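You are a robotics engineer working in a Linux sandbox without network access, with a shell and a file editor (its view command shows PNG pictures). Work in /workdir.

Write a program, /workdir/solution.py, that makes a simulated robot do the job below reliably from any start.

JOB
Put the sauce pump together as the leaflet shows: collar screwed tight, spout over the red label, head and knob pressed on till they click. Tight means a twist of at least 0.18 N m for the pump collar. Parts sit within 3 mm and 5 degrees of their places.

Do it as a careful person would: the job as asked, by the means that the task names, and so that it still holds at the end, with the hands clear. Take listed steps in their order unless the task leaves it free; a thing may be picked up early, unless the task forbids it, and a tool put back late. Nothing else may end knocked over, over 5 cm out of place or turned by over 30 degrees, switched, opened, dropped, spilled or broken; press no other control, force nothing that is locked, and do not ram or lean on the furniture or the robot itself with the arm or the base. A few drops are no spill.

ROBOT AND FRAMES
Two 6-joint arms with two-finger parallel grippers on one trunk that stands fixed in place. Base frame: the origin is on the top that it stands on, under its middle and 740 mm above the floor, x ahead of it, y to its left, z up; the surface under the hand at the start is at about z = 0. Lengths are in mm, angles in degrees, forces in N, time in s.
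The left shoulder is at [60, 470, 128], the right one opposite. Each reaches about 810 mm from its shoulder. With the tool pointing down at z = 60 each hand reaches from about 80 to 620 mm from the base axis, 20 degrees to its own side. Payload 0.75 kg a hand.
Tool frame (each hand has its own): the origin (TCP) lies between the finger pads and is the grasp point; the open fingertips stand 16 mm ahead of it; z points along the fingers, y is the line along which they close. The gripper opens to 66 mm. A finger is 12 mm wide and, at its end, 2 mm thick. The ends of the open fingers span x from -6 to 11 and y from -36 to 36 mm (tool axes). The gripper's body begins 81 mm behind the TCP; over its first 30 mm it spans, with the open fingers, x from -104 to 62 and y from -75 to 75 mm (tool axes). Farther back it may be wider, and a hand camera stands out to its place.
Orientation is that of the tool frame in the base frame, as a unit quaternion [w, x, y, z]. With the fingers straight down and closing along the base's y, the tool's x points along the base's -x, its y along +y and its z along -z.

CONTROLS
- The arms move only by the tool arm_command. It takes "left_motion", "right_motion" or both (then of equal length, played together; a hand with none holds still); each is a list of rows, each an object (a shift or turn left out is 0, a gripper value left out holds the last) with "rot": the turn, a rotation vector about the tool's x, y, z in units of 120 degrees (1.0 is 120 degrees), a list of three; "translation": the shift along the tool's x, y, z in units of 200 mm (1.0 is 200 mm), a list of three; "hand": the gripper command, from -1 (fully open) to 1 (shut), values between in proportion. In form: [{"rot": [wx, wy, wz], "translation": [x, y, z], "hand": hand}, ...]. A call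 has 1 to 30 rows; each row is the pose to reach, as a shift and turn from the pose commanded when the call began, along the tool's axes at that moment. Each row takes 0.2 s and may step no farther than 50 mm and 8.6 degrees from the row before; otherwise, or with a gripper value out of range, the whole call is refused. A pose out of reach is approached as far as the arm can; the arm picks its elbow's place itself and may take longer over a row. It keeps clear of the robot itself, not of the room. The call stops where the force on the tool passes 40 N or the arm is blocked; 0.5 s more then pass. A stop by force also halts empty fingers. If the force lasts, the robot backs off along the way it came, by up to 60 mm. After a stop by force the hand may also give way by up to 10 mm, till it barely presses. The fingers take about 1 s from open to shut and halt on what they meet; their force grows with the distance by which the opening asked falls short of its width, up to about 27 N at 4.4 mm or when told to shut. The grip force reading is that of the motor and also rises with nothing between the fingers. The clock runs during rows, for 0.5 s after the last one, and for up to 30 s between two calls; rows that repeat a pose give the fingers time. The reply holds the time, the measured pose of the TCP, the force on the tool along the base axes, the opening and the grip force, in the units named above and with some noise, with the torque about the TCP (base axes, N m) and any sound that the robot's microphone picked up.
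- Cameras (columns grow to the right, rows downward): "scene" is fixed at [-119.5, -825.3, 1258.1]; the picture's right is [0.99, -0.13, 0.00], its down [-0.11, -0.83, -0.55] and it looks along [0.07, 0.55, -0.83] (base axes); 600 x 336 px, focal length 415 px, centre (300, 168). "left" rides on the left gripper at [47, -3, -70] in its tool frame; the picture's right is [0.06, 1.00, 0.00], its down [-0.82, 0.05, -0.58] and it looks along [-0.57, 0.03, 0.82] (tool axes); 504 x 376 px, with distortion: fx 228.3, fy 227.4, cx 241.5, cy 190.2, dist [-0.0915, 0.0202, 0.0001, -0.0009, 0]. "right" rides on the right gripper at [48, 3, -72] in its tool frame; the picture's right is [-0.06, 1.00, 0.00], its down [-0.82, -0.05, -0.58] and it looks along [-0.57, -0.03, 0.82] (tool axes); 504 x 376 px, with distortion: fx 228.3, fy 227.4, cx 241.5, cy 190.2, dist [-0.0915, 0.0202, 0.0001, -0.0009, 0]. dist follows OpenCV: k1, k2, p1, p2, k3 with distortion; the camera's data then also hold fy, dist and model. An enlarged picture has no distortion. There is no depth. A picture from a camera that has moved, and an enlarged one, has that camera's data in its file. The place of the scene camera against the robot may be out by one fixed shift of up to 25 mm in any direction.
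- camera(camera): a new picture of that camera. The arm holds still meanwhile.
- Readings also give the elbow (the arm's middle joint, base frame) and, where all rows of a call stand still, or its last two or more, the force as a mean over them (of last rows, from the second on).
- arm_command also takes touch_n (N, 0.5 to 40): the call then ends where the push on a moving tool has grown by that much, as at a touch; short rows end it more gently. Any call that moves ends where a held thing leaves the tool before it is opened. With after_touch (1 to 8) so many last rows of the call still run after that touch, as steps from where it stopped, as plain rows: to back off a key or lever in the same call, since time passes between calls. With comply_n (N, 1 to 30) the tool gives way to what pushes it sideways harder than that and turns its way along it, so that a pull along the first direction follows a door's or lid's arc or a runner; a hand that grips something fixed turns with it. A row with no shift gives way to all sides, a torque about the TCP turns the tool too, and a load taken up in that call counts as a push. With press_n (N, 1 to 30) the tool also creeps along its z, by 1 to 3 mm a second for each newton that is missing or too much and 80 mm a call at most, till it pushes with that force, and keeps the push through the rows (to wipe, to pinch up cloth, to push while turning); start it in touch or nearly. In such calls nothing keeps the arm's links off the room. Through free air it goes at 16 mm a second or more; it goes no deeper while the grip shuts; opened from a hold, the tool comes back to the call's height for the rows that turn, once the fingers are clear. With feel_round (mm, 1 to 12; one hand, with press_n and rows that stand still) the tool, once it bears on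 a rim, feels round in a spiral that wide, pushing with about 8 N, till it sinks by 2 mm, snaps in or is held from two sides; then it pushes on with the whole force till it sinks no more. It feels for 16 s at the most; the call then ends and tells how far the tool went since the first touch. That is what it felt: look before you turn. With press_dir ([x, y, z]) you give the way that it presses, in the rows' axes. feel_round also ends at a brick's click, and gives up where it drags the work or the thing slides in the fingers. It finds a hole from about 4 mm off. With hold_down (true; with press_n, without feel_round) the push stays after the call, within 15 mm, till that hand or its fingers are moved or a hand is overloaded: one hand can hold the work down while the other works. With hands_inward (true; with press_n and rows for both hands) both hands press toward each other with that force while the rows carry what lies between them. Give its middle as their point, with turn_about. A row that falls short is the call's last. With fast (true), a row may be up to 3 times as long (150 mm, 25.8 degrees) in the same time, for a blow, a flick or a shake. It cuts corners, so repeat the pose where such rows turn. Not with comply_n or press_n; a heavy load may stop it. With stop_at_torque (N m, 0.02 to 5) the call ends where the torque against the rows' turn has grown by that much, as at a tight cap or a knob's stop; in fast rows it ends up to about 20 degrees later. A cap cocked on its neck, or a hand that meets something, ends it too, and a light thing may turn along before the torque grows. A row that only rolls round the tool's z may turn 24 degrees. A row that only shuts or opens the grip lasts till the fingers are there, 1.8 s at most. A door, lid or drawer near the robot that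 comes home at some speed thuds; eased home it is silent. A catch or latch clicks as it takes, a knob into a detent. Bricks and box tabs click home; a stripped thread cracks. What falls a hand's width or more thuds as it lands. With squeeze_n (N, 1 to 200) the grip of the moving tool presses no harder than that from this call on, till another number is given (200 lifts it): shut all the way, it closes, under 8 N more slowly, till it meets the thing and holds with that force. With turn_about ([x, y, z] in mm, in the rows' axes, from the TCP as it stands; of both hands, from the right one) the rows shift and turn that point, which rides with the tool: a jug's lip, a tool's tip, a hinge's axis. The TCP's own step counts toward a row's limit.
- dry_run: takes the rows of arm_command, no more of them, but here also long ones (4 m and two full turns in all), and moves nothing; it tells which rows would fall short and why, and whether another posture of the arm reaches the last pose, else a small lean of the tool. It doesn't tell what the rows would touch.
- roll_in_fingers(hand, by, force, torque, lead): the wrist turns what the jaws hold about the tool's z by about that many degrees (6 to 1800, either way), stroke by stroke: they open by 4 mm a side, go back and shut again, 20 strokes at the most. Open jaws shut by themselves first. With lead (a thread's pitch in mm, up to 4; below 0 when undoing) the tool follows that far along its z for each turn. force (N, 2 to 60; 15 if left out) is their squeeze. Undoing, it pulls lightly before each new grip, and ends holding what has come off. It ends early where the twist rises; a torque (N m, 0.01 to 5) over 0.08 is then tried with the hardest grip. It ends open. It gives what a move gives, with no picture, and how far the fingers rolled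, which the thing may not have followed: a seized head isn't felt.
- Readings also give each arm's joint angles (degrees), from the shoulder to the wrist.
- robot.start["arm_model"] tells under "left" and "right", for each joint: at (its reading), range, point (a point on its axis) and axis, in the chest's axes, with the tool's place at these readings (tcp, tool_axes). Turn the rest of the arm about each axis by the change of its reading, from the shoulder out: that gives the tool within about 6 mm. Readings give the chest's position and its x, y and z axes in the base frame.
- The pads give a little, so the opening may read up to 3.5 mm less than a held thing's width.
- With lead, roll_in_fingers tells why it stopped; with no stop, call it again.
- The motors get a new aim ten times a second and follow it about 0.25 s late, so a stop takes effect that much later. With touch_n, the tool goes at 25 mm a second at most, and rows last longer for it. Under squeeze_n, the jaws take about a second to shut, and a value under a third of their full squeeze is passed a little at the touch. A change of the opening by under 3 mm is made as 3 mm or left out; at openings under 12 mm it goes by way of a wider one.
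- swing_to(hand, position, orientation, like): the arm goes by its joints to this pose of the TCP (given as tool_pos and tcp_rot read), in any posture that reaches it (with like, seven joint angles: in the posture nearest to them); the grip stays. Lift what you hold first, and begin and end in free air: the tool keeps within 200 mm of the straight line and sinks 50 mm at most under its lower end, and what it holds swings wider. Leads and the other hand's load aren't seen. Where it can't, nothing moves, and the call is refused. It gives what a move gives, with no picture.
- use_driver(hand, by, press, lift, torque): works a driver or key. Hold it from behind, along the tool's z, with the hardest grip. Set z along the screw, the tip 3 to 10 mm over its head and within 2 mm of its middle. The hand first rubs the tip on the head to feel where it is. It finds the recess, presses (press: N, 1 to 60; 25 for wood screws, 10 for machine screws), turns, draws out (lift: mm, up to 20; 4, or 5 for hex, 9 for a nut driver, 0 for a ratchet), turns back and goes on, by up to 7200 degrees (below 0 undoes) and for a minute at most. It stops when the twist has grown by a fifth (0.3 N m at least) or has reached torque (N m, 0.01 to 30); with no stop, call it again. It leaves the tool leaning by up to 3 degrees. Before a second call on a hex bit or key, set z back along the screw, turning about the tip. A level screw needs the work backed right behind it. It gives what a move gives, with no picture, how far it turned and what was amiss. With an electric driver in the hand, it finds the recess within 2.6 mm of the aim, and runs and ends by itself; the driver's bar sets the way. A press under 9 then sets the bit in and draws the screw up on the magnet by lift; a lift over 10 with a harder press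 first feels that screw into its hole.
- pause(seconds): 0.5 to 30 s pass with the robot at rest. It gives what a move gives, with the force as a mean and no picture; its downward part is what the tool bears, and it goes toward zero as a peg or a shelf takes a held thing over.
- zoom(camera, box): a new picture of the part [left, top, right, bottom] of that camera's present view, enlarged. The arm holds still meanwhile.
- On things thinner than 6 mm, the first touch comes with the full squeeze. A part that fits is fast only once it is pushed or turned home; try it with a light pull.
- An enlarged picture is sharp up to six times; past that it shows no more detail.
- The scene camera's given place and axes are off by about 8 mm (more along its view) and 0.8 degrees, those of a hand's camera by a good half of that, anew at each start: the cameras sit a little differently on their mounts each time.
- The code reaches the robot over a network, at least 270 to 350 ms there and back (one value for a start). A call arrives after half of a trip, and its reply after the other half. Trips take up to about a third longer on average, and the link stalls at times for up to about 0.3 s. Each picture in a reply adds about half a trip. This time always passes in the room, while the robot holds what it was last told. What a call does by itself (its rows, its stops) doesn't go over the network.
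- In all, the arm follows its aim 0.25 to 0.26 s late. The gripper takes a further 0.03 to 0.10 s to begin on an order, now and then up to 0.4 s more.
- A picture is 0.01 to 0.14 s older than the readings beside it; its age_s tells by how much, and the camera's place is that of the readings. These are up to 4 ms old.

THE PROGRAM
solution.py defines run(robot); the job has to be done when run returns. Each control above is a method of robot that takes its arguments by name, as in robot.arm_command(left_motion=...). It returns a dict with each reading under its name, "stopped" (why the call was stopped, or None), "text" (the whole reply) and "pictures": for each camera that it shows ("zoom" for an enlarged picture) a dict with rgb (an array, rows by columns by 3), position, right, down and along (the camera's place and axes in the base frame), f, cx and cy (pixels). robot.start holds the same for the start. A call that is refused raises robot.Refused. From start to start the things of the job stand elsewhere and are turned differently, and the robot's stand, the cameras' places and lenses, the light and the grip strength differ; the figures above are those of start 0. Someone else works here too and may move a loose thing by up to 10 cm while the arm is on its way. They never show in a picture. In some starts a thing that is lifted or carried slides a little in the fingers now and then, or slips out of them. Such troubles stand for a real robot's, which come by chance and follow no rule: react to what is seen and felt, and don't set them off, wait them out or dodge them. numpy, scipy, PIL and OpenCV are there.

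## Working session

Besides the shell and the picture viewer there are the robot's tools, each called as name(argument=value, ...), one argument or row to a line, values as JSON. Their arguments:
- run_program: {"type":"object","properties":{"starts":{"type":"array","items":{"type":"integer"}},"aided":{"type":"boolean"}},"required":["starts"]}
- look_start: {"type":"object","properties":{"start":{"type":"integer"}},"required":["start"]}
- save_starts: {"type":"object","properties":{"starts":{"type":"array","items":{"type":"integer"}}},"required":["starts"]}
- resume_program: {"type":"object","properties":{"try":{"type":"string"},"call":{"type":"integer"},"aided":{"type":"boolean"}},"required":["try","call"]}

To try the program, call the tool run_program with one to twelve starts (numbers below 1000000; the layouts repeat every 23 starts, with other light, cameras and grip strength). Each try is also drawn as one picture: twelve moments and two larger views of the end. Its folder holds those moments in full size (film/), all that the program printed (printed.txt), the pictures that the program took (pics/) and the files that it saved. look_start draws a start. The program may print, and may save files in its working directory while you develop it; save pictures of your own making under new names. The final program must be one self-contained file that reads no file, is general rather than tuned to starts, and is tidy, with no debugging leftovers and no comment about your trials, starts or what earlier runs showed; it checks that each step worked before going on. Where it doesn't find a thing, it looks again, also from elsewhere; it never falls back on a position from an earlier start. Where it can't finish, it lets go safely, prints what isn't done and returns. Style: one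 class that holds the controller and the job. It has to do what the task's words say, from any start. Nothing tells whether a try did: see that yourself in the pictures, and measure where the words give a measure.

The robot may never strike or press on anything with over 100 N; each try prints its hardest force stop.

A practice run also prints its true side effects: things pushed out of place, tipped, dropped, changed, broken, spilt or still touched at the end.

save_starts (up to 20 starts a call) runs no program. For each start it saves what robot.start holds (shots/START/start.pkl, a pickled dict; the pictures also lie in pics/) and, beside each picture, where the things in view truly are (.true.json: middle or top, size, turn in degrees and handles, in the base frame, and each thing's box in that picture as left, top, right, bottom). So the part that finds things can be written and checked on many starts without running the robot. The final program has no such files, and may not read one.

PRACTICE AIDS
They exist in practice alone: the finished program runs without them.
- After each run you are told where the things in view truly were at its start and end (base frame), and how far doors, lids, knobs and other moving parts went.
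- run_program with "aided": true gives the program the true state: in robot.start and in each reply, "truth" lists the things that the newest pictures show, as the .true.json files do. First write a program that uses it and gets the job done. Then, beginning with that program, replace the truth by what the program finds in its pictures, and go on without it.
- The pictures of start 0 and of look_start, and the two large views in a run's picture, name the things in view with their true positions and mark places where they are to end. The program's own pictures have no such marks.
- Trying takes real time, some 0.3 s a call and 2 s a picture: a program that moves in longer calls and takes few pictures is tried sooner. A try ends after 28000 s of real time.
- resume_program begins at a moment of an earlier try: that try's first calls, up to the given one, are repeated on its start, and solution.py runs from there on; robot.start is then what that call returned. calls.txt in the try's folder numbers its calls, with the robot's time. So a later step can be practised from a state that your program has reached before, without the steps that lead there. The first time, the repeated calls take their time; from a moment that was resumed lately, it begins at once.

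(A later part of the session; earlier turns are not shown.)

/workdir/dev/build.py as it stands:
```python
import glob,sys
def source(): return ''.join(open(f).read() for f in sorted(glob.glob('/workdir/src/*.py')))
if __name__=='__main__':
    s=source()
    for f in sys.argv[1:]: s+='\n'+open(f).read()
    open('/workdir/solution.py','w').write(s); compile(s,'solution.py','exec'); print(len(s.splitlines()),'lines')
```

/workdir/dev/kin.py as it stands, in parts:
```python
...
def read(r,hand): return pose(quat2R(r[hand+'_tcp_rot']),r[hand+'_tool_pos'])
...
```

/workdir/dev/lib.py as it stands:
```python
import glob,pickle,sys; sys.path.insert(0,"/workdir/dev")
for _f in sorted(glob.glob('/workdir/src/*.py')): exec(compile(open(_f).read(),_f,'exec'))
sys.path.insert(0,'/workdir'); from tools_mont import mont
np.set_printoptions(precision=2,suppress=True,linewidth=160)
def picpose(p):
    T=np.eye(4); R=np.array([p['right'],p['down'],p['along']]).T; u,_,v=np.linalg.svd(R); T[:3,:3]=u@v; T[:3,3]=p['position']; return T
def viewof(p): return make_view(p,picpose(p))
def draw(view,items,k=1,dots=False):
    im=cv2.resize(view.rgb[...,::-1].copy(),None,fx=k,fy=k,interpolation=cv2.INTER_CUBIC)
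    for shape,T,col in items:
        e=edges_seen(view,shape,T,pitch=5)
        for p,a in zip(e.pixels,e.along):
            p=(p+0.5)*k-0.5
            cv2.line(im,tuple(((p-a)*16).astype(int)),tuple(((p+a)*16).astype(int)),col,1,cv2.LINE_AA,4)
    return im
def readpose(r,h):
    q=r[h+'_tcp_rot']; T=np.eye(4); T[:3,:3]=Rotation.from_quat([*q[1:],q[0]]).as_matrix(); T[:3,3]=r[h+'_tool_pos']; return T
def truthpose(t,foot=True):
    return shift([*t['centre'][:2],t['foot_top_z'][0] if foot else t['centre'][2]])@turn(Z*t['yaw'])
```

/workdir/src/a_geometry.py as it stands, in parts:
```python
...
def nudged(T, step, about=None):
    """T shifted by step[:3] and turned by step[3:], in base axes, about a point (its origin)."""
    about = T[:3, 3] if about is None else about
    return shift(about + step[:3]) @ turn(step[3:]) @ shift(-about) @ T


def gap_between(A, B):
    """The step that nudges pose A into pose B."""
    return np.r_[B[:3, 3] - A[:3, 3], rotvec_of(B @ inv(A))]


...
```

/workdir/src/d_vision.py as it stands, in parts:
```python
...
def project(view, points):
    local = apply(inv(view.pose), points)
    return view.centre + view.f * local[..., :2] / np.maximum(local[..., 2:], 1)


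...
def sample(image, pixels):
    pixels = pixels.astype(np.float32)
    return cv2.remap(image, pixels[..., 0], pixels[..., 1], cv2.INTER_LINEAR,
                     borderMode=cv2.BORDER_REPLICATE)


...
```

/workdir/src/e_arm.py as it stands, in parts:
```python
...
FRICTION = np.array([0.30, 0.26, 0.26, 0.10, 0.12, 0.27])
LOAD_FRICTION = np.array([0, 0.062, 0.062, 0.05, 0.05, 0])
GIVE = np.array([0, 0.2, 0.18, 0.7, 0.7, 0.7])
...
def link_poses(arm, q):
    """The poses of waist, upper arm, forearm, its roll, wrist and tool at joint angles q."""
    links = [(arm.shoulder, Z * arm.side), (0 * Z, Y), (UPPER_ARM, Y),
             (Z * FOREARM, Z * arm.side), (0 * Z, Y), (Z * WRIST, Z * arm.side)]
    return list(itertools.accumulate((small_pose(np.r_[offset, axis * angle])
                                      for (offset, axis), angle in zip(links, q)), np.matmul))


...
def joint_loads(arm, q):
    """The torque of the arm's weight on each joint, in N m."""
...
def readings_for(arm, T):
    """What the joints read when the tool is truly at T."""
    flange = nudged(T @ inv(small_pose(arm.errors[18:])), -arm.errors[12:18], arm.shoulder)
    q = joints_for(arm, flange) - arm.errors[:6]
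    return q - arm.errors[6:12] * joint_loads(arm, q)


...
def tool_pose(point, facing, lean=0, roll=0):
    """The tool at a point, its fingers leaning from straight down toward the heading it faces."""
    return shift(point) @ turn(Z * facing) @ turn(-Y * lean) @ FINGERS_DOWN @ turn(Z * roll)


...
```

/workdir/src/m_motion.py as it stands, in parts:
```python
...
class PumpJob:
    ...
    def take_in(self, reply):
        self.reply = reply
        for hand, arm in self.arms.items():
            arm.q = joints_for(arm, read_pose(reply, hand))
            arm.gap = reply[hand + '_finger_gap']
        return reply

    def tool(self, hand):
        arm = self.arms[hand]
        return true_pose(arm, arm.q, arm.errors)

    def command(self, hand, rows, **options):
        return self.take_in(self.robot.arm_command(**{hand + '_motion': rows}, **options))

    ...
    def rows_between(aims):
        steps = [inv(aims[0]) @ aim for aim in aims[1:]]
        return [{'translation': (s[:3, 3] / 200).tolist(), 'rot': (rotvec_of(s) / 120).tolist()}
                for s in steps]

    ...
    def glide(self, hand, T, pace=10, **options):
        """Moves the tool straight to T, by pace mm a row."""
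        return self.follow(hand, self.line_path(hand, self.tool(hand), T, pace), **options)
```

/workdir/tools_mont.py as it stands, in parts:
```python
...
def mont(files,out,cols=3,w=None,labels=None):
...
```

View /workdir/start0/pics/000_scene.png

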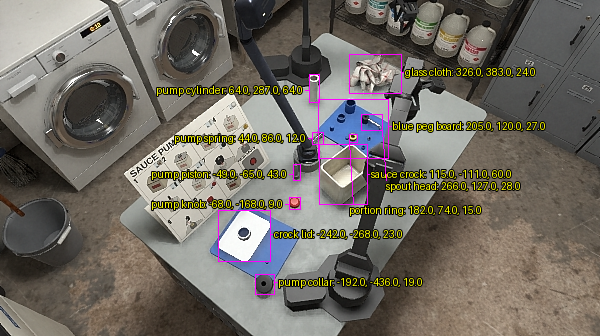

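```bash
cd /workdir; ls tmp pics runs/005_start12 runs/005_start12/pics runs/008_start3 | head -120; cat dev/kin.py; cat tools_mont.py; python3 -c "
import json
t=json.load(open('shots/0/pics/000_scene.true.json'))
t=t if isinstance(t,list) else t['things']
for a in t: print(a)
"
```

```text
pics:

runs/005_start12:
calls.txt
film
film.png
pics
printed.txt
solution.py

runs/005_start12/pics:
000_left.json
000_left.png
000_right.json
000_right.png
000_scene.json
000_scene.png
004_left.json
004_left.png
007_zoom.json
007_zoom.png
008_zoom.json
008_zoom.png
009_zoom.json
009_zoom.png
010_zoom.json
010_zoom.png
011_zoom.json
011_zoom.png
012_zoom.json
012_zoom.png
013_zoom.json
013_zoom.png
014_zoom.json
014_zoom.png
015_zoom.json
015_zoom.png
016_zoom.json
016_zoom.png
018_zoom.json
018_zoom.png

runs/008_start3:
calls.txt
film
film.png
log.txt
pics
printed.txt
shots.pkl
solution.py

tmp:
a1.py
cal.pkl
m1.png
m2.png
o.txt
t1.py
t2.py
t3.py
t4.py
t5.py
t6.py
t7.py
x1.py
x2.py
import numpy as np
from scipy.spatial.transform import Rotation as Rot
def rv(v): return Rot.from_rotvec(np.radians(v)).as_matrix()
def pose(R,p):
    T=np.eye(4);T[:3,:3]=R;T[:3,3]=p;return T
def quat2R(q): return Rot.from_quat([q[1],q[2],q[3],q[0]]).as_matrix()
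def R2quat(R):
    x,y,z,w=Rot.from_matrix(R).as_quat(); return [w,x,y,z]
def Rz(a): return rv([0,0,a])
def Ry(a): return rv([0,a,0])
def Rx(a): return rv([a,0,0])
DOWN=np.diag([-1.,1,-1])
SG={'left':-1,'right':1}
def frames(hand,q):
    s=SG[hand]
    T=pose(Rz(s*q[0]),[60,-s*470,128]); out=[T]
    T=T@pose(Ry(q[1]),[0,0,0]); out.append(T)
    T=T@pose(Ry(q[2]),[59.55,0,300]); out.append(T)
    T=T@pose(Rz(s*q[3]),[0,0,300]); out.append(T)
    T=T@pose(Ry(q[4]),[0,0,0]); out.append(T)
    T=T@pose(Rz(s*q[5]),[0,0,200]); out.append(T)
    return out
def fk(hand,q): return frames(hand,q)[-1]
def q6(r,hand):
    q=r[hand+'_joint angles']; return np.array(q[:2]+q[3:])
def ik(hand,T):
    s=SG[hand]; w=T[:3,3]-200*T[:3,2]-[60,-s*470,128]
    a=np.degrees(np.arctan2(w[1],w[0])); r=np.hypot(w[0],w[1]); d=np.hypot(r,w[2]); L=np.hypot(59.55,300)
    c=(d*d-L*L-300*300)/(2*L*300)
    if abs(c)>1: return []
    e=np.degrees(np.arccos(c)); b=np.degrees(np.arctan2(r,w[2])-np.arctan2(300*np.sin(np.radians(e)),L+300*c))
    off=np.degrees(np.arctan2(59.55,300))
    M=(Rz(a)@Ry(b+e)).T@T[:3,:3]
    x,y,z=Rot.from_matrix(M).as_euler('ZYZ',degrees=True)
    wrap=lambda v:(v+180)%360-180
    return [np.array([s*a,b-off,e+off,s*x,y,s*z]),np.array([s*a,b-off,e+off,wrap(s*x+180),-y,wrap(s*z+180)])]
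LO=np.array([-175,-104,2,-175,-105,-175]);HI=np.array([175,70,178,175,126,175])
def read(r,hand): return pose(quat2R(r[hand+'_tcp_rot']),r[hand+'_tool_pos'])
def tool(yaw,pitch=0,roll=0):
    "heading yaw, fingers leaning outward by pitch, rolled about own z"
    return Rz(yaw)@Ry(-pitch)@DOWN@Rz(roll)
def rows(T0,T1,step=40,astep=7,hand=None,hold=0):
    D=np.linalg.inv(T0)@T1; w=np.degrees(Rot.from_matrix(D[:3,:3]).as_rotvec())
    n=max(1,int(np.ceil(max(np.linalg.norm(D[:3,3])/step,np.linalg.norm(w)/astep))))
    out=[]
    for i in list(range(1,n+1))+[n]*hold:
        row={'translation':(D[:3,3]*i/n/200).tolist(),'rot':(w*i/n/120).tolist()}
        if hand is not None: row['hand']=hand
        out.append(row)
    return out
def project(pic,P):
    d=np.asarray(P,float)-pic['position']; z=d@pic['along']; x=d@pic['right']/z; y=d@pic['down']/z
    if 'dist' in pic:
        k1,k2,p1,p2,k3=pic['dist']; r2=x*x+y*y; g=1+k1*r2+k2*r2*r2
        x,y=x*g+2*p1*x*y+p2*(r2+2*x*x),y*g+p1*(r2+2*y*y)+2*p2*x*y
    return np.stack([pic['cx']+pic['f']*x,pic['cy']+pic.get('fy',pic['f'])*y],-1),z
import sys,cv2,numpy as np
def mont(files,out,cols=3,w=None,labels=None):
    ims=[cv2.imread(f) if isinstance(f,str) else f for f in files]
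    if w: ims=[cv2.resize(i,(w,int(i.shape[0]*w/i.shape[1])),interpolation=cv2.INTER_AREA if w<i.shape[1] else cv2.INTER_CUBIC) for i in ims]
    H=max(i.shape[0] for i in ims);W=max(i.shape[1] for i in ims)
    rows=(len(ims)+cols-1)//cols
    M=np.zeros((rows*H,cols*W,3),np.uint8)
    for k,i in enumerate(ims):
        r,c=divmod(k,cols); i=i.copy()
        l=labels[k] if labels else (files[k][-30:] if isinstance(files[k],str) else '')
        cv2.putText(i,l,(3,14),0,0.45,(0,0,0),3);cv2.putText(i,l,(3,14),0,0.45,(0,255,255),1)
        M[r*H:r*H+i.shape[0],c*W:c*W+i.shape[1]]=i
    cv2.imwrite(out,M)
if __name__=='__main__':
    mont(sys.argv[4:],sys.argv[1],int(sys.argv[2]),int(sys.argv[3]) or None)
{'name': 'sauce crock', 'centre': [115.0, -111.0, 60.0], 'size': [150.0, 112.0, 120.0], 'yaw': -146.0, 'tilt': 0, 'foot_top_z': [0.0, 120.0], 'box': [319, 144, 367, 204]}
{'name': 'crock lid', 'centre': [-242.0, -268.0, 23.0], 'size': [154.0, 116.0, 29.0], 'yaw': 54.0, 'tilt': 0, 'foot_top_z': [8.0, 37.0], 'box': [218, 210, 270, 261]}
{'name': 'pump cylinder', 'centre': [64.0, 287.0, 64.0], 'size': [39.0, 39.0, 128.0], 'yaw': -42.0, 'tilt': 0, 'foot_top_z': [0.0, 128.0], 'box': [309, 74, 319, 102]}
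{'name': 'valve ball', 'centre': [240.0, 59.0, 16.0], 'size': [15.0, 15.0, 15.0], 'yaw': 145.0, 'tilt': 0, 'foot_top_z': [8.0, 23.0]}
{'name': 'pump spring', 'centre': [44.0, 86.0, 12.0], 'size': [24.0, 24.0, 62.0], 'yaw': 130.0, 'tilt': 90, 'foot_top_z': [-4.0, 28.0], 'box': [312, 132, 323, 144]}
{'name': 'pump piston', 'centre': [-49.0, -65.0, 43.0], 'size': [25.0, 25.0, 86.0], 'yaw': -88.0, 'tilt': 0, 'foot_top_z': [0.0, 86.0], 'box': [293, 164, 300, 180]}
{'name': 'portion ring', 'centre': [182.0, 74.0, 15.0], 'size': [28.0, 28.0, 14.0], 'yaw': 129.0, 'tilt': 0, 'foot_top_z': [8.0, 22.0], 'box': [349, 134, 357, 142]}
{'name': 'pump collar', 'centre': [-192.0, -436.0, 19.0], 'size': [54.0, 54.0, 26.0], 'yaw': 31.0, 'tilt': 12, 'foot_top_z': [-2.0, 40.0], 'box': [255, 274, 274, 294]}
{'name': 'spout head', 'centre': [266.0, 127.0, 28.0], 'size': [28.0, 89.0, 39.0], 'yaw': 45.0, 'tilt': 0, 'foot_top_z': [8.0, 47.0], 'box': [361, 114, 382, 130]}
{'name': 'pump knob', 'centre': [-68.0, -168.0, 9.0], 'size': [38.0, 38.0, 18.0], 'yaw': -164.0, 'tilt': 0, 'foot_top_z': [0.0, 18.0], 'box': [289, 197, 300, 209]}
{'name': 'glass cloth', 'centre': [326.0, 383.0, 24.0], 'corners': [[228.0, 377.0, 1.0], [303.0, 286.0, 13.0], [478.0, 349.0, 2.0], [399.0, 477.0, 7.0]], 'top_z': 79.0, 'own_corners': [[303.0, 286.0, 13.0], [243.0, 407.0, 1.0], [336.0, 401.0, 58.0], [478.0, 349.0, 2.0]], 'lies_open': 0.25, 'box': [349, 54, 401, 93]}
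{'name': 'blue peg board', 'centre': [205.0, 120.0, 27.0], 'size': [200.0, 230.0, 54.0], 'yaw': 45.0, 'tilt': 0, 'foot_top_z': [0.0, 54.0], 'box': [318, 99, 388, 158]}
```

```bash
cd /workdir; python3 tools_mont.py tmp/m1.png 3 600 runs/005_start12/pics/0{07,08,09,10,11,12,13,14,15,16,18}_zoom.png; ls start0 start0/pics; cat tmp/x2.py
```

```text
start0:
pics

start0/pics:
000_left.json
000_left.png
000_right.json
000_right.png
000_scene.json
000_scene.png
import pickle
def run(robot):
    J=PumpJob(robot); out=[]
    h='right'; a=J.arms[h]; T=tool_pose([230,-80,230],60,10)
    J.take_in(robot.swing_to(hand=h,position=T[:3,3].tolist(),orientation=np.roll(Rotation.from_matrix(T[:3,:3]).as_quat(),1).tolist()))
    q=joints_for(a,T); w=np.array([1,1,-1,1,1,1.])
    for d in [1.5]+[.05]*24+[-.1]*24+[0]*4+[.3]*10+[-.3]*10:
        n=q+d*w
        J.command(h,J.rows_between([link_poses(a,q)[-1],link_poses(a,n)[-1]])); q=n
        out.append((d,q.copy(),a.q.copy(),J.reply[h+'_ft_force'],J.reply[h+'_joint angles']))
    pickle.dump(out,open('out.pkl','wb'))
```

View /workdir/tmp/m1.png

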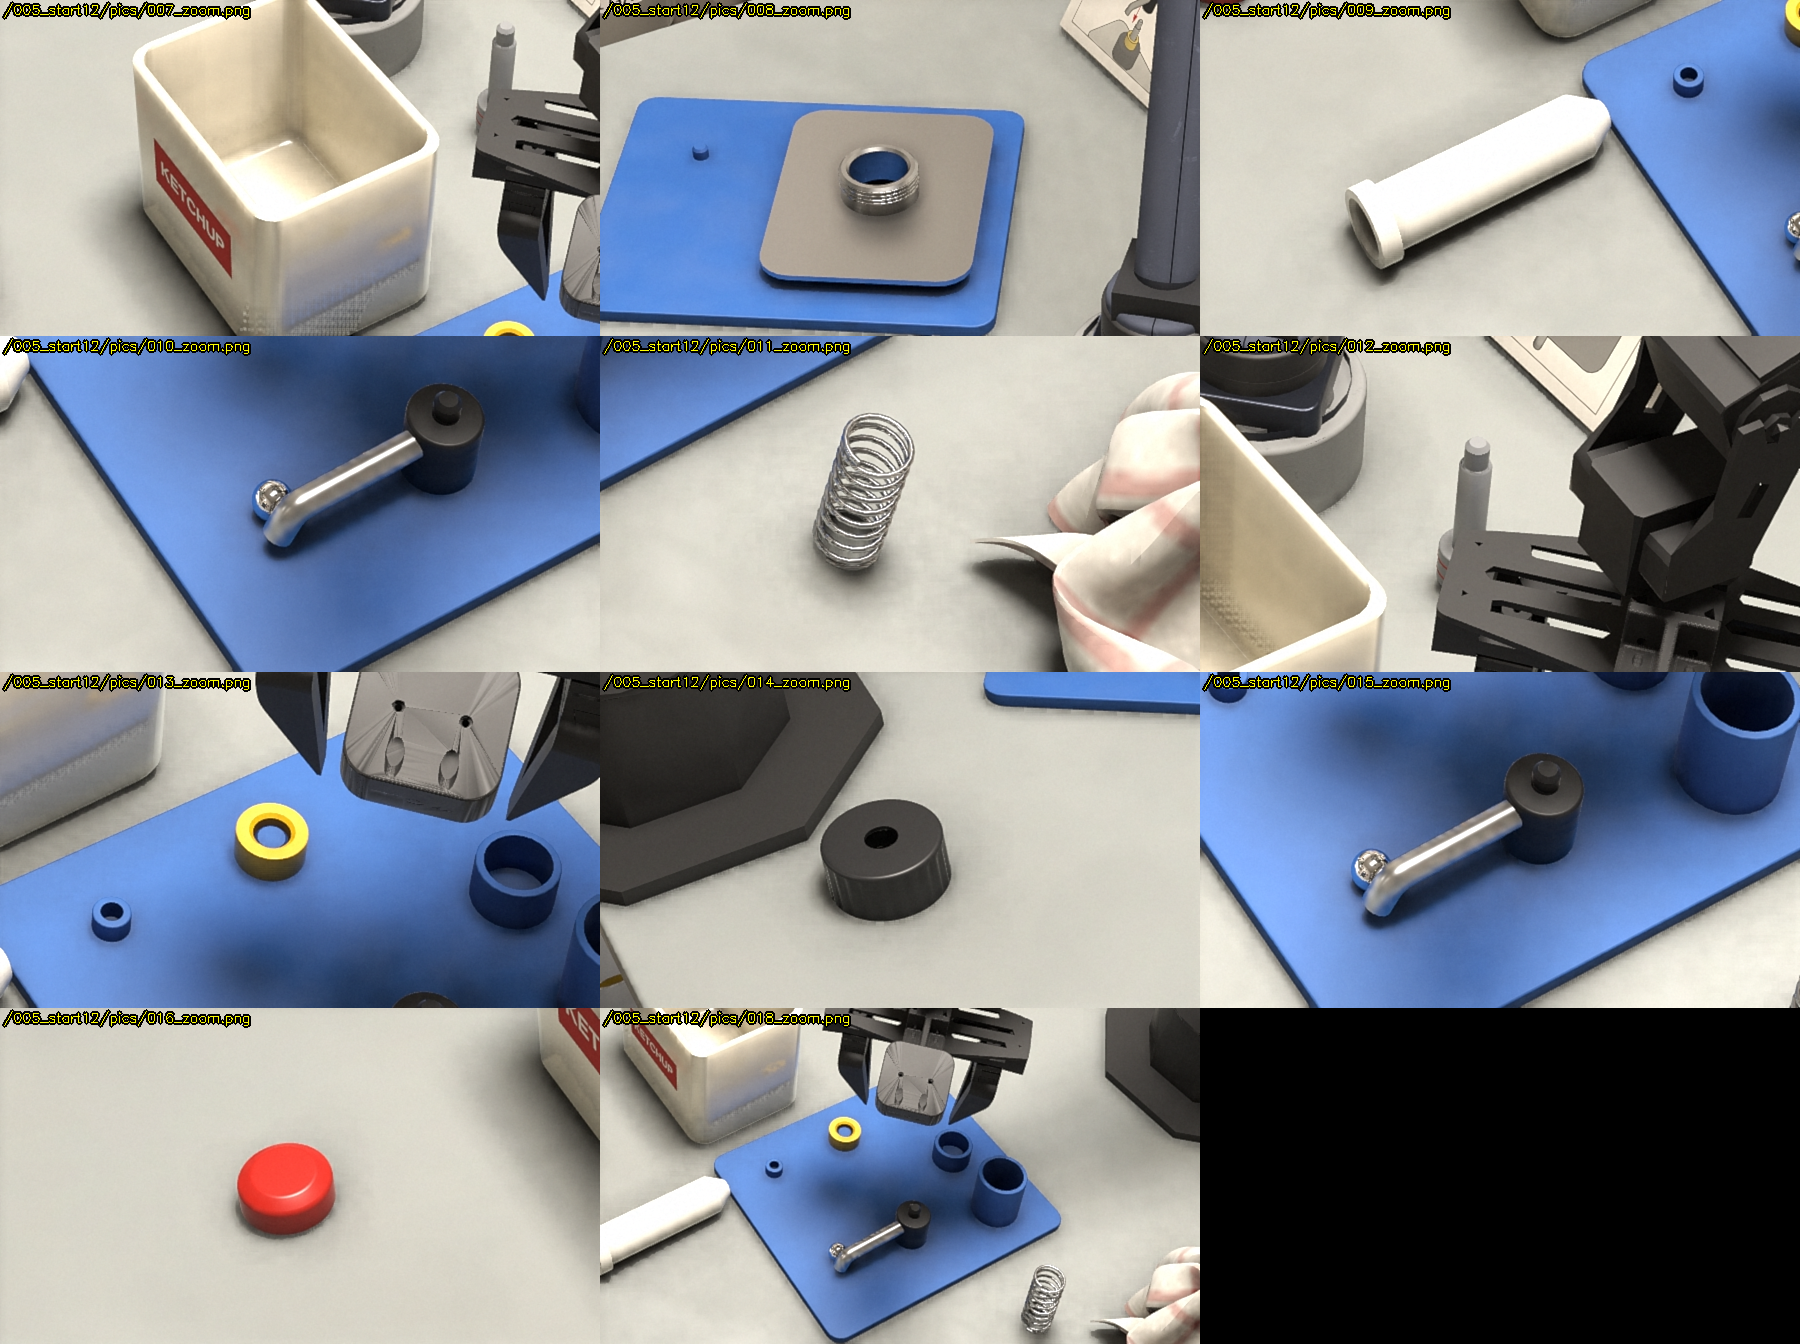

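```bash
cd /workdir; cat > tmp/t8.py <<'E'
exec(open('/workdir/dev/lib.py').read())
o=pickle.load(open('runs/011_start5/out.pkl','rb'))
a=SimpleNamespace(side=1,shoulder=np.array([60,-470,128.]))
for i,(d,qc,q,f,ja) in enumerate(o):
    if i<56 and i%2==0: print(i,d,qc-o[0][1],q-o[0][2],'|',(link_poses(a,qc)[-1]-link_poses(a,o[0][1])[-1])[:3,3],(link_poses(a,q)[-1]-link_poses(a,o[0][2])[-1])[:3,3],f)
E
python3 tmp/t8.py; ls shots/*/pics/000_scene.png | head -24 | xargs python3 tools_mont.py tmp/m1.png 4 450
```

```text
0 1.5 [0. 0. 0. 0. 0. 0.] [0. 0. 0. 0. 0. 0.] | [0. 0. 0.] [0. 0. 0.] [-2.6, -6.6, -3.4]
2 0.05 [ 0.1  0.1 -0.1  0.1  0.1  0.1] [-0.    0.28 -0.35  0.13  0.25  0.25] | [-0.96  0.55 -0.22] [-0.1  0.9 -0.2] [-2.0, -6.3, -2.9]
4 0.05 [ 0.2  0.2 -0.2  0.2  0.2  0.2] [ 0.19  0.46 -0.57  0.16  0.54  0.44] | [-1.92  1.09 -0.44] [-1.5  1.5 -0.4] [-2.1, -7.2, -3.0]
6 0.05 [ 0.3  0.3 -0.3  0.3  0.3  0.3] [ 0.33  0.62 -0.78  0.14  0.59  0.58] | [-2.89  1.63 -0.66] [-2.1  2.6 -0.4] [-2.3, -7.9, -2.8]
8 0.05 [ 0.4  0.4 -0.4  0.4  0.4  0.4] [ 0.37  0.98 -1.29  0.42  1.1   0.6 ] | [-3.85  2.17 -0.88] [-3.1  3.6 -0.4] [-3.0, -7.1, -3.6]
10 0.05 [ 0.5  0.5 -0.5  0.5  0.5  0.5] [ 0.35  1.11 -1.41  0.5   1.16  0.58] | [-4.82  2.71 -1.1 ] [-3.1  4.  -0.8] [-1.6, -7.8, -4.6]
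12 0.05 [ 0.6  0.6 -0.6  0.6  0.6  0.6] [ 0.42  1.11 -1.33  0.83  0.97  0.63] | [-5.79  3.24 -1.32] [-4.5  5.  -1.1] [-0.6, -4.1, -0.8]
14 0.05 [ 0.7  0.7 -0.7  0.7  0.7  0.7] [ 0.58  1.2  -1.54  0.81  1.09  0.8 ] | [-6.76  3.77 -1.54] [-5.4  5.8 -0.6] [-2.1, -6.7, -2.7]
16 0.05 [ 0.8  0.8 -0.8  0.8  0.8  0.8] [ 0.7   1.46 -1.78  0.99  1.49  0.97] | [-7.73  4.3  -1.76] [-6.9  6.2 -1.4] [-2.5, -7.5, -3.0]
18 0.05 [ 0.9  0.9 -0.9  0.9  0.9  0.9] [ 0.72  1.56 -1.93  0.99  1.54  0.98] | [-8.7   4.83 -1.98] [-6.8  6.7 -1.3] [-1.4, -4.1, -0.7]
20 0.05 [ 1.  1. -1.  1.  1.  1.] [ 0.83  1.54 -1.96  0.98  1.59  1.1 ] | [-9.68  5.35 -2.2 ] [-7.6  6.9 -1. ] [-1.4, -2.8, -0.7]
22 0.05 [ 1.1  1.1 -1.1  1.1  1.1  1.1] [ 0.95  1.62 -1.98  1.27  1.72  1.21] | [-10.66   5.87  -2.42] [-9.5  7.3 -1.5] [-1.5, -7.2, -2.5]
24 0.05 [ 1.2  1.2 -1.2  1.2  1.2  1.2] [ 0.99  1.8  -2.19  1.25  1.92  1.25] | [-11.63   6.39  -2.64] [-9.6  7.7 -1.7] [-2.7, -7.9, -3.4]
26 -0.1 [ 1.  1. -1.  1.  1.  1.] [ 1.01  1.78 -2.16  1.27  1.74  1.26] | [-9.68  5.35 -2.2 ] [-9.6  8.2 -1.7] [-1.9, -5.2, -0.9]
28 -0.1 [ 0.8  0.8 -0.8  0.8  0.8  0.8] [ 0.91  1.84 -2.33  1.28  1.86  1.16] | [-7.73  4.3  -1.76] [-8.8  8.2 -1.2] [-0.6, -2.6, -0.8]
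30 -0.1 [ 0.6  0.6 -0.6  0.6  0.6  0.6] [ 0.8   1.87 -2.33  1.07  1.56  1.06] | [-5.79  3.24 -1.32] [-7.   8.7 -1.4] [0.1, 1.6, 0.6]
32 -0.1 [ 0.4  0.4 -0.4  0.4  0.4  0.4] [ 0.65  1.84 -1.98  0.78  1.05  0.92] | [-3.85  2.17 -0.88] [-4.8  8.4 -2.9] [2.8, 6.9, 2.5]
34 -0.1 [ 0.2  0.2 -0.2  0.2  0.2  0.2] [ 0.34  1.83 -1.94  0.82  1.02  0.61] | [-1.92  1.09 -0.44] [-2.8  7.6 -3.1] [2.5, 7.1, 1.9]
36 -0.1 [0. 0. 0. 0. 0. 0.] [ 0.32  1.61 -1.44  0.36  0.53  0.56] | [ 0.  0. -0.] [-1.3  6.6 -4. ] [3.3, 9.0, 3.3]
38 -0.1 [-0.2 -0.2  0.2 -0.2 -0.2 -0.2] [-0.04  1.45 -1.19  0.32  0.35  0.35] | [ 1.92 -1.1   0.44] [ 1.2  5.1 -4.2] [2.5, 8.0, 2.2]
40 -0.1 [-0.4 -0.4  0.4 -0.4 -0.4 -0.4] [-0.14  1.19 -1.04  0.03  0.26  0.27] | [ 3.82 -2.21  0.89] [ 2.6  3.9 -3.1] [1.6, 4.0, -0.8]
42 -0.1 [-0.6 -0.6  0.6 -0.6 -0.6 -0.6] [-0.48  1.01 -0.84 -0.05 -0.1  -0.23] | [ 5.73 -3.33  1.34] [ 5.3  3.1 -2.7] [3.4, 10.3, 2.9]
44 -0.1 [-0.8 -0.8  0.8 -0.8 -0.8 -0.8] [-0.84  1.01 -0.86 -0.09 -0.01 -0.58] | [ 7.62 -4.46  1.78] [ 7.8  1.8 -2.6] [2.7, 7.4, 0.5]
46 -0.1 [-1. -1.  1. -1. -1. -1.] [-0.84  0.8  -0.57 -0.37 -0.45 -0.56] | [ 9.51 -5.6   2.23] [ 8.8  1.6 -2.5] [2.8, 9.6, 4.0]
48 -0.1 [-1.2 -1.2  1.2 -1.2 -1.2 -1.2] [-1.11  0.66 -0.57 -0.5  -0.33 -0.82] | [11.39 -6.75  2.68] [10.8  0.1 -1.5] [2.2, 6.9, 1.1]
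50 0 [-1.2 -1.2  1.2 -1.2 -1.2 -1.2] [-1.07  0.63 -0.56 -0.67 -0.33 -0.76] | [11.39 -6.75  2.68] [11.  -0.1 -1.3] [1.4, 6.8, 1.0]
52 0 [-1.2 -1.2  1.2 -1.2 -1.2 -1.2] [-1.08  0.59 -0.53 -0.66 -0.33 -0.77] | [11.39 -6.75  2.68] [11.  -0.3 -1.2] [1.6, 6.2, 0.5]
54 0.3 [-0.6 -0.6  0.6 -0.6 -0.6 -0.6] [-0.87  0.59 -0.56 -0.32 -0.   -0.6 ] | [ 5.73 -3.33  1.34] [ 8.1 -0.2 -1.2] [1.1, -1.0, -1.7]
```

View /workdir/tmp/m1.png

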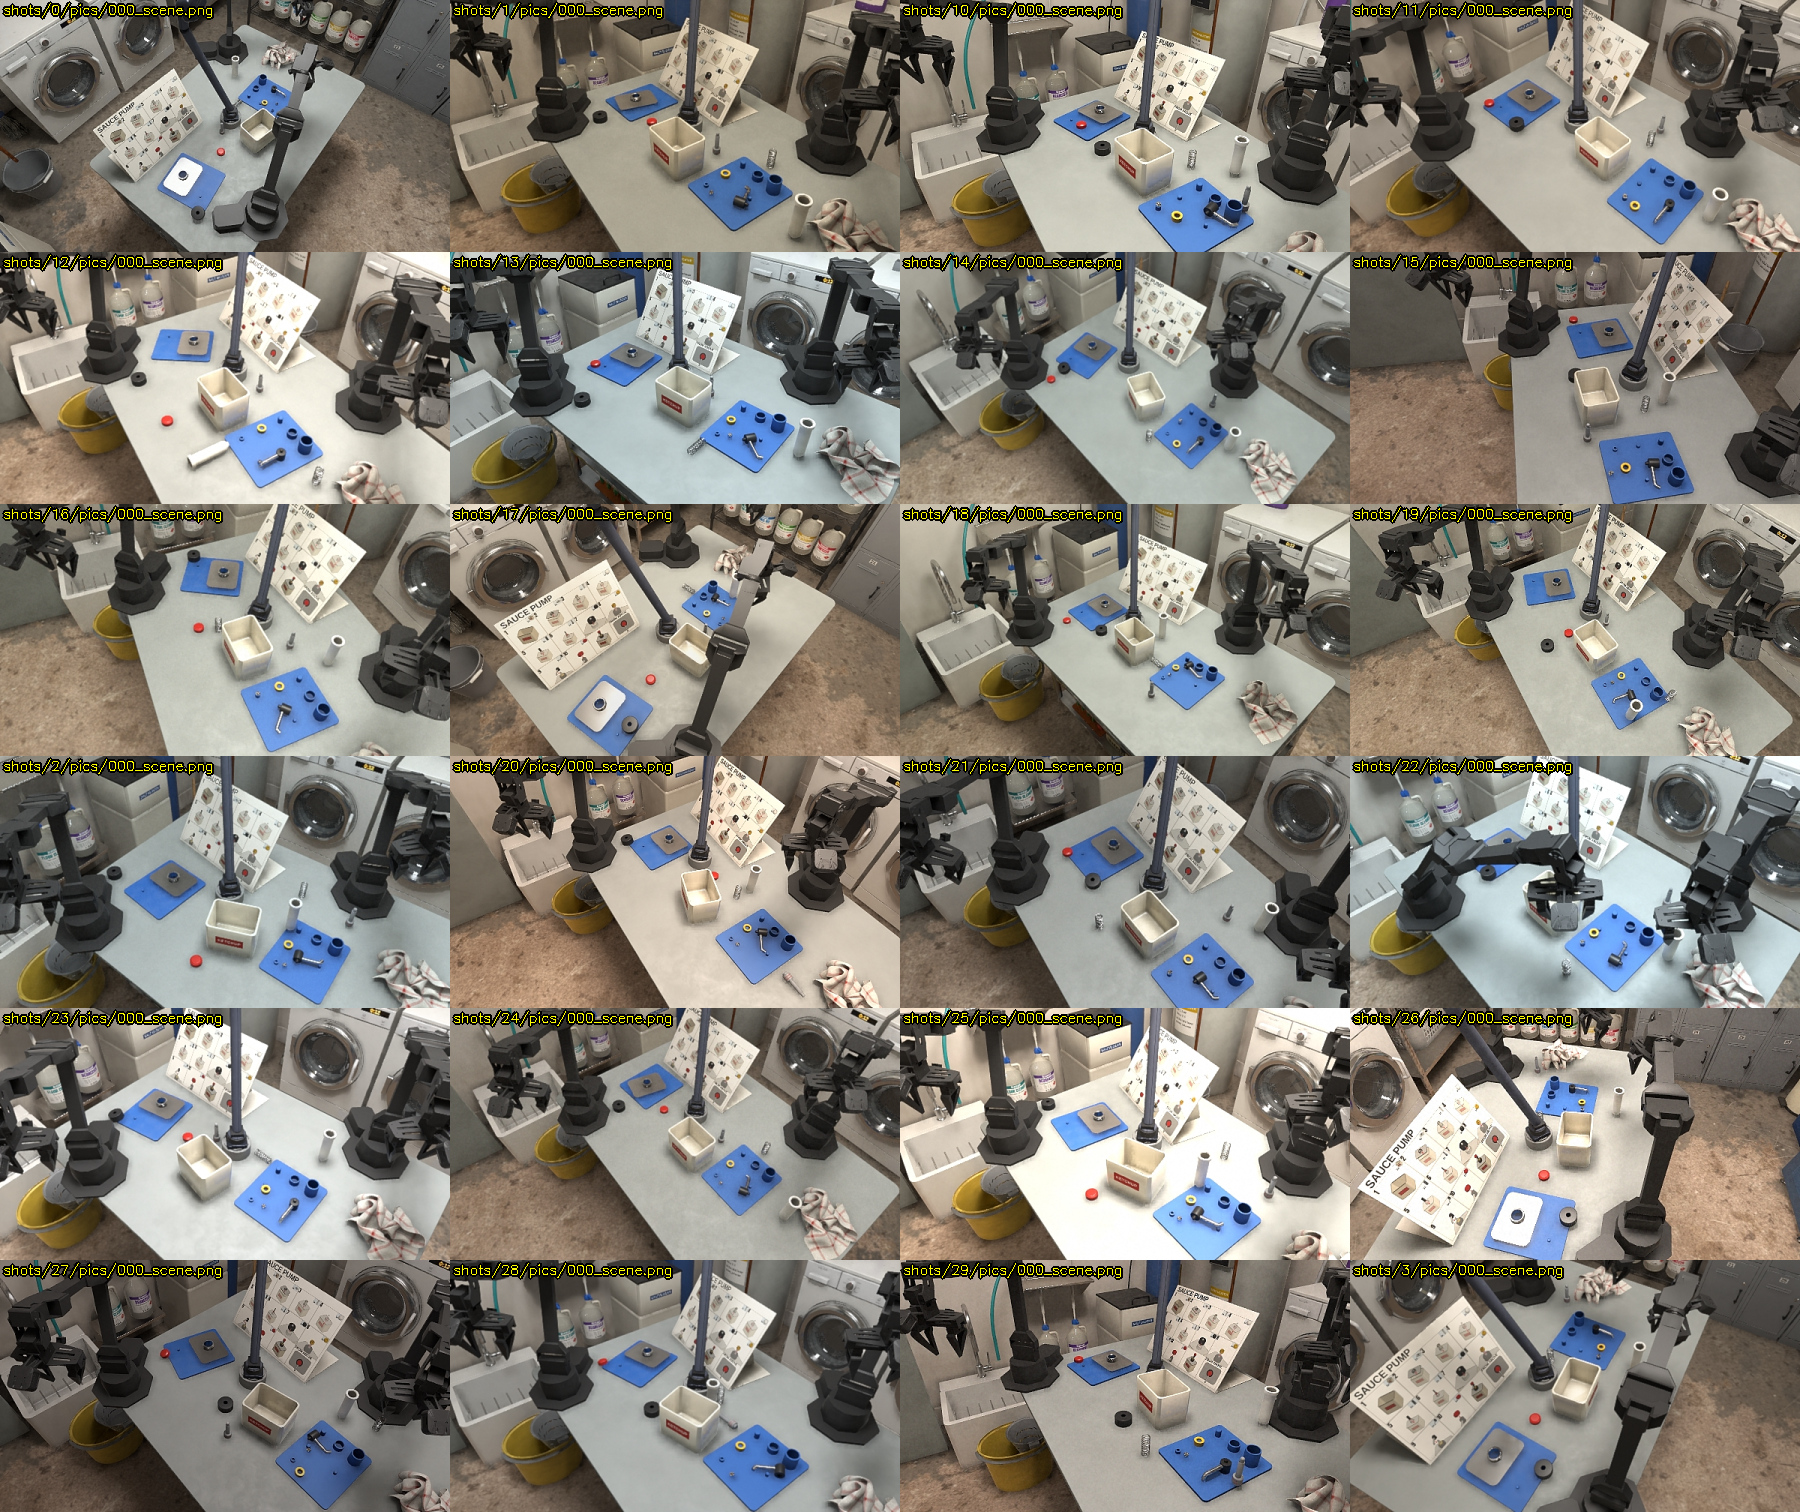

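```bash
cd /workdir; cat > tmp/x3.py <<'E'
import pickle
def run(robot):
    J=PumpJob(robot); f=open('log.txt','w'); np.set_printoptions(precision=2,suppress=True,linewidth=160)
    rng=np.random.default_rng(1)
    for h,T in (('right',tool_pose([230,-80,230],60,10)),('left',tool_pose([180,-30,240],-75,15))):
        a=J.arms[h]
        J.take_in(robot.swing_to(hand=h,position=T[:3,3].tolist(),orientation=np.roll(Rotation.from_matrix(T[:3,:3]).as_quat(),1).tolist()))
        for name,amps,rep in (('none',[],1),('slow',np.linspace(1.5,.5,10),2),('quick',np.linspace(2.2,.6,14),1),('short',np.linspace(1.3,.7,4),2)):
            errs=[]
            for k in range(4):
                G=nudged(T,np.r_[rng.normal(size=3)*12,rng.normal(size=3)*2]); J.glide(h,G); e=[gap_between(J.tool(h),G)]
                for it in range(3):
                    if name=='none': J.glide(h,G)
                    else:
                        q=readings_for(a,G); L=joint_loads(a,q); w=(FRICTION+LOAD_FRICTION*abs(L))*[1,1,-1,1,1,1]
                        q0=a.q if it else q
                        aims=[link_poses(a,q0-GIVE*L)[-1]]+[link_poses(a,q-GIVE*L+s*w*(-1)**i)[-1] for i,s in enumerate(amps) for _ in range(rep)]+[link_poses(a,q-GIVE*L)[-1]]
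                        J.command(h,J.rows_between(aims))
                    e.append(gap_between(J.tool(h),G))
                errs.append(e)
            errs=np.array(errs); print(h,name,'rms xyz per iter',*np.sqrt((errs[:,:,:3]**2).mean(0)),'rot',np.sqrt((errs[:,:,3:]**2).sum(2).mean(0)),file=f,flush=True)
E
python3 dev/build.py tmp/x3.py
```

```text
670 lines
```

run_program(
  starts=[5],
)

```text
start 5: the program crashed; ended at 192 s after 66 calls; force stops 0; side effects: none; picture: runs/012_start5/film.png
truly, at the start (base frame, mm): sauce crock middle [188.0, -9.0, 60.0], turned 61.0 degrees; crock lid middle [-173.0, -214.0, 23.0], turned 62.0 degrees; pump cylinder middle [91.0, 51.0, 64.0], turned -133.0 degrees; valve ball middle [332.0, 125.0, 16.0], turned -96.0 degrees; pump spring middle [40.0, 80.0, 31.0], turned -16.0 degrees; pump piston middle [127.0, 105.0, 10.0], turned -55.0 degrees; portion ring middle [232.0, 147.0, 15.0], turned 45.0 degrees; pump collar middle [120.0, -136.0, 13.0], turned 21.0 degrees; spout head middle [297.0, 222.0, 18.0], turned -96.0 degrees; pump knob middle [-103.0, -373.0, 14.0], turned -150.0 degrees; glass cloth middle [397.0, 453.0, 24.0], its own corners [[373.0, 357.0, 13.0], [314.0, 478.0, 1.0], [406.0, 472.0, 58.0], [549.0, 420.0, 2.0]], 25% lying open; blue peg board middle [276.0, 191.0, 27.0], turned 45.0 degrees
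truly, at the end (base frame, mm): sauce crock middle [188.0, -9.0, 60.0], turned 61.0 degrees; crock lid middle [-173.0, -214.0, 23.0], turned 62.0 degrees; pump cylinder middle [91.0, 51.0, 64.0], turned -133.0 degrees; valve ball middle [332.0, 125.0, 16.0], turned -96.0 degrees; pump spring middle [40.0, 80.0, 31.0], turned -16.0 degrees; pump piston middle [127.0, 105.0, 10.0], turned -55.0 degrees; portion ring middle [232.0, 147.0, 15.0], turned 45.0 degrees; pump collar middle [120.0, -136.0, 13.0], turned 21.0 degrees; spout head middle [297.0, 222.0, 18.0], turned -96.0 degrees; pump knob middle [-103.0, -373.0, 14.0], turned -150.0 degrees; glass cloth middle [397.0, 453.0, 24.0], its own corners [[373.0, 357.0, 13.0], [314.0, 478.0, 1.0], [406.0, 472.0, 58.0], [549.0, 420.0, 2.0]], 25% lying open; blue peg board middle [276.0, 191.0, 27.0], turned 45.0 degrees
Traceback (most recent call last):
  File "solution.py", line 656, in run
    J.take_in(robot.swing_to(hand=h,position=T[:3,3].tolist(),orientation=np.roll(Rotation.from_matrix(T[:3,:3]).as_quat(),1).tolist()))
              ~~~~~~~~~~~~~~^^^^^^^^^^^^^^^^^^^^^^^^^^^^^^^^^^^^^^^^^^^^^^^^^^^^^^^^^^^^^^^^^^^^^^^^^^^^^^^^^^^^^^^^^^^^^^^^^^^^^^^^^^^
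Refused: it found no way there; nothing moved
```

```bash
cd /workdir; cat $(ls -d runs/* | tail -1)/log.txt
```

```text
right none rms xyz per iter [0.63 1.66 1.4 ] [0.5  1.67 1.03] [0.5  1.42 0.97] [0.31 0.82 1.27] rot [0.38 0.31 0.31 0.31]
right slow rms xyz per iter [0.46 0.93 0.96] [0.71 0.59 0.39] [0.48 0.28 0.57] [0.98 0.48 0.83] rot [0.46 0.39 0.26 0.22]
right quick rms xyz per iter [0.47 0.83 0.41] [0.83 0.75 1.42] [0.54 0.63 1.21] [0.69 0.47 1.04] rot [0.27 0.24 0.22 0.28]
right short rms xyz per iter [0.8  1.12 0.9 ] [0.78 1.02 0.35] [0.35 0.76 0.46] [0.56 1.04 0.72] rot [0.34 0.27 0.26 0.35]
```

```bash
cd /workdir
cat > tmp/t9.py <<'E'
import json,glob
for s in range(23):
    d={}
    for f in glob.glob(f'shots/{s}/pics/*.true.json')+glob.glob(f'shots/{s+23}/pics/*.true.json'):
        t=json.load(open(f)); t=t if isinstance(t,list) else t['things']
        d.update({a['name']:a for a in t})
    g=lambda n,k=('centre','yaw','tilt'): [d[n].get(x) for x in k] if n in d else None
    print(s,g('spout head',('centre','yaw','tilt','foot_top_z')),g('blue peg board')[:2],g('blue lid board',('centre','yaw','size')),[n for n in d if n.split()[0] not in('sauce','crock','pump','valve','portion','spout','glass','blue')])
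E
python3 tmp/t9.py | sed 's/\.0//g'; cat tmp/t3.py | head -70
```

```text
0 [[266, 127, 28], 45, 0, [8, 47]] [[205, 120, 27], 45] None []
1 [[313, 206, 18], 161, 90, [-1, 38]] [[276, 191, 27], 45] None []
2 [[297, 188, 23], -118, 90, [7, 39]] [[276, 191, 27], 45] None []
3 [[266, 127, 28], 45, 0, [8, 47]] [[205, 120, 27], 45] None []
4 [[259, 215, 18], 38, 90, [-1, 38]] [[311, 226, 27], 45] None []
5 [[297, 222, 18], -96, 90, [-1, 38]] [[276, 191, 27], 45] None []
6 [[372, 233, 28], 45, 0, [8, 47]] [[311, 226, 27], 45] None []
7 [[336, 223, 18], 88, 90, [-1, 38]] [[287, 194, 27], 48] None []
8 [[369, 232, 18], -173, 90, [-1, 38]] [[311, 226, 27], 45] None []
9 [[335, 226, 18], 83, 90, [-1, 38]] [[311, 226, 27], 45] None []
10 [[284, 253, 18], 60, 90, [-1, 38]] [[276, 191, 27], 45] None []
11 [[372, 233, 28], 45, 0, [8, 47]] [[311, 226, 27], 45] None []
12 [[346, 190, 28], 43, 0, [8, 47]] [[284, 186, 27], 43] None []
13 [[346, 187, 18], 10, 90, [-1, 38]] [[276, 191, 27], 45] None []
14 [[408, 268, 28], 45, 0, [8, 47]] [[346, 262, 27], 45] None []
15 [[291, 226, 18], 36, 90, [-1, 38]] [[276, 191, 27], 45] None []
16 [[326, 180, 18], -3, 90, [-1, 38]] [[276, 191, 27], 45] None []
17 [[230, 144, 18], -34, 90, [-1, 38]] [[208, 126, 27], 45] None []
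18 [[283, 249, 18], 35, 90, [-1, 38]] [[311, 226, 27], 45] None []
19 [[360, 197, 18], -61, 90, [-1, 38]] [[327, 221, 27], 42] None []
20 [[342, 267, 18], 5, 90, [-1, 38]] [[346, 262, 27], 45] None []
21 [[321, 194, 18], 45, 90, [-1, 38]] [[287, 184, 27], 47] None []
22 [[247, 134, 18], 147, 90, [-1, 38]] [[205, 120, 27], 45] None []
exec(open('/workdir/dev/lib.py').read())
import copy
def placed(shape,T):
    out=[]
    for p in shape:
        p=copy.copy(p); p.frame=T@p.frame; out.append(p)
    return out
ims=[];D=[]
for run in sys.argv[1:]:
    S=pickle.load(open(f'runs/{run}/shots.pkl','rb'))
    for s in S:
        if s['tag']!='cal': continue
        v=viewof(s['pic']); B=truthpose(s['truth']['blue peg board']); C=truthpose(s['truth']['sauce crock'])
        shape=SHAPES['board']+placed(SHAPES['crock'],inv(B)@C)
        arm=B[:3,3]-v.pose[:3,3]
        L=spread_of(8,3.5); 
        for k in range(3): L[:3,3+k]=np.radians(np.cross(L[3:,3+k],arm))
        g=search_pose(v,shape,B,L); g=search_pose(v,shape,g,L*0.3)
        f=refine_pose([v],shape,B,L*5,g,(4,4,3,3,2,2,2))
        true=B@inv(f.pose)@v.pose; R=readpose(s['r'],s['cam']); tt=true@inv(v.pose)@R
        E=inv(R)@tt; q=np.array(s['r'][s['cam']+'_joint angles'])[[0,1,3,4,5,6]]
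        print(run,s['cam'][0],'%.2f'%f.seen,np.round(q).astype(int),'base',np.round(gap_between(R,tt),1),'tool',np.round(np.r_[E[:3,3],rotvec_of(E)],1))
        D.append(dict(run=run,h=s['cam'],seen=f.seen,R=R,tt=tt,q=q,cam=v.pose,true=true,cmd=s['cmd'],cover=f.cover,B=B,force=s['r'][s['cam']+'_ft_force']))
        ims.append(draw(v,[(shape,f.pose,(0,255,0))]))
pickle.dump(D,open('tmp/cal.pkl','wb'))
mont(ims[::10],'tmp/m1.png',4)
```

```bash
cd /workdir; cat > tmp/t9.py <<'E'
exec(open('/workdir/dev/lib.py').read())
ims=[]
for s in [0,3,17,8,12,13,21,22]:
    st=pickle.load(open(f'shots/{s}/start.pkl','rb')); v=viewof(st['pictures']['scene'])
    xs,ys=np.meshgrid(np.arange(700,-700,-3.),np.arange(700,-700,-3.),indexing='ij')
    im=sample(v.rgb,project(v,np.dstack([xs,ys,0*xs+4])))[...,::-1].copy()
    for k in range(-600,601,100):
        p=int((700-k)/3); c=(0,255,0) if k==0 else (255,255,0)
        im[p,::3]=c; im[::3,p]=c
    ims.append(im)
mont(ims,'tmp/m1.png',4)
E
python3 tmp/t9.py
```

```text
(no output)
```

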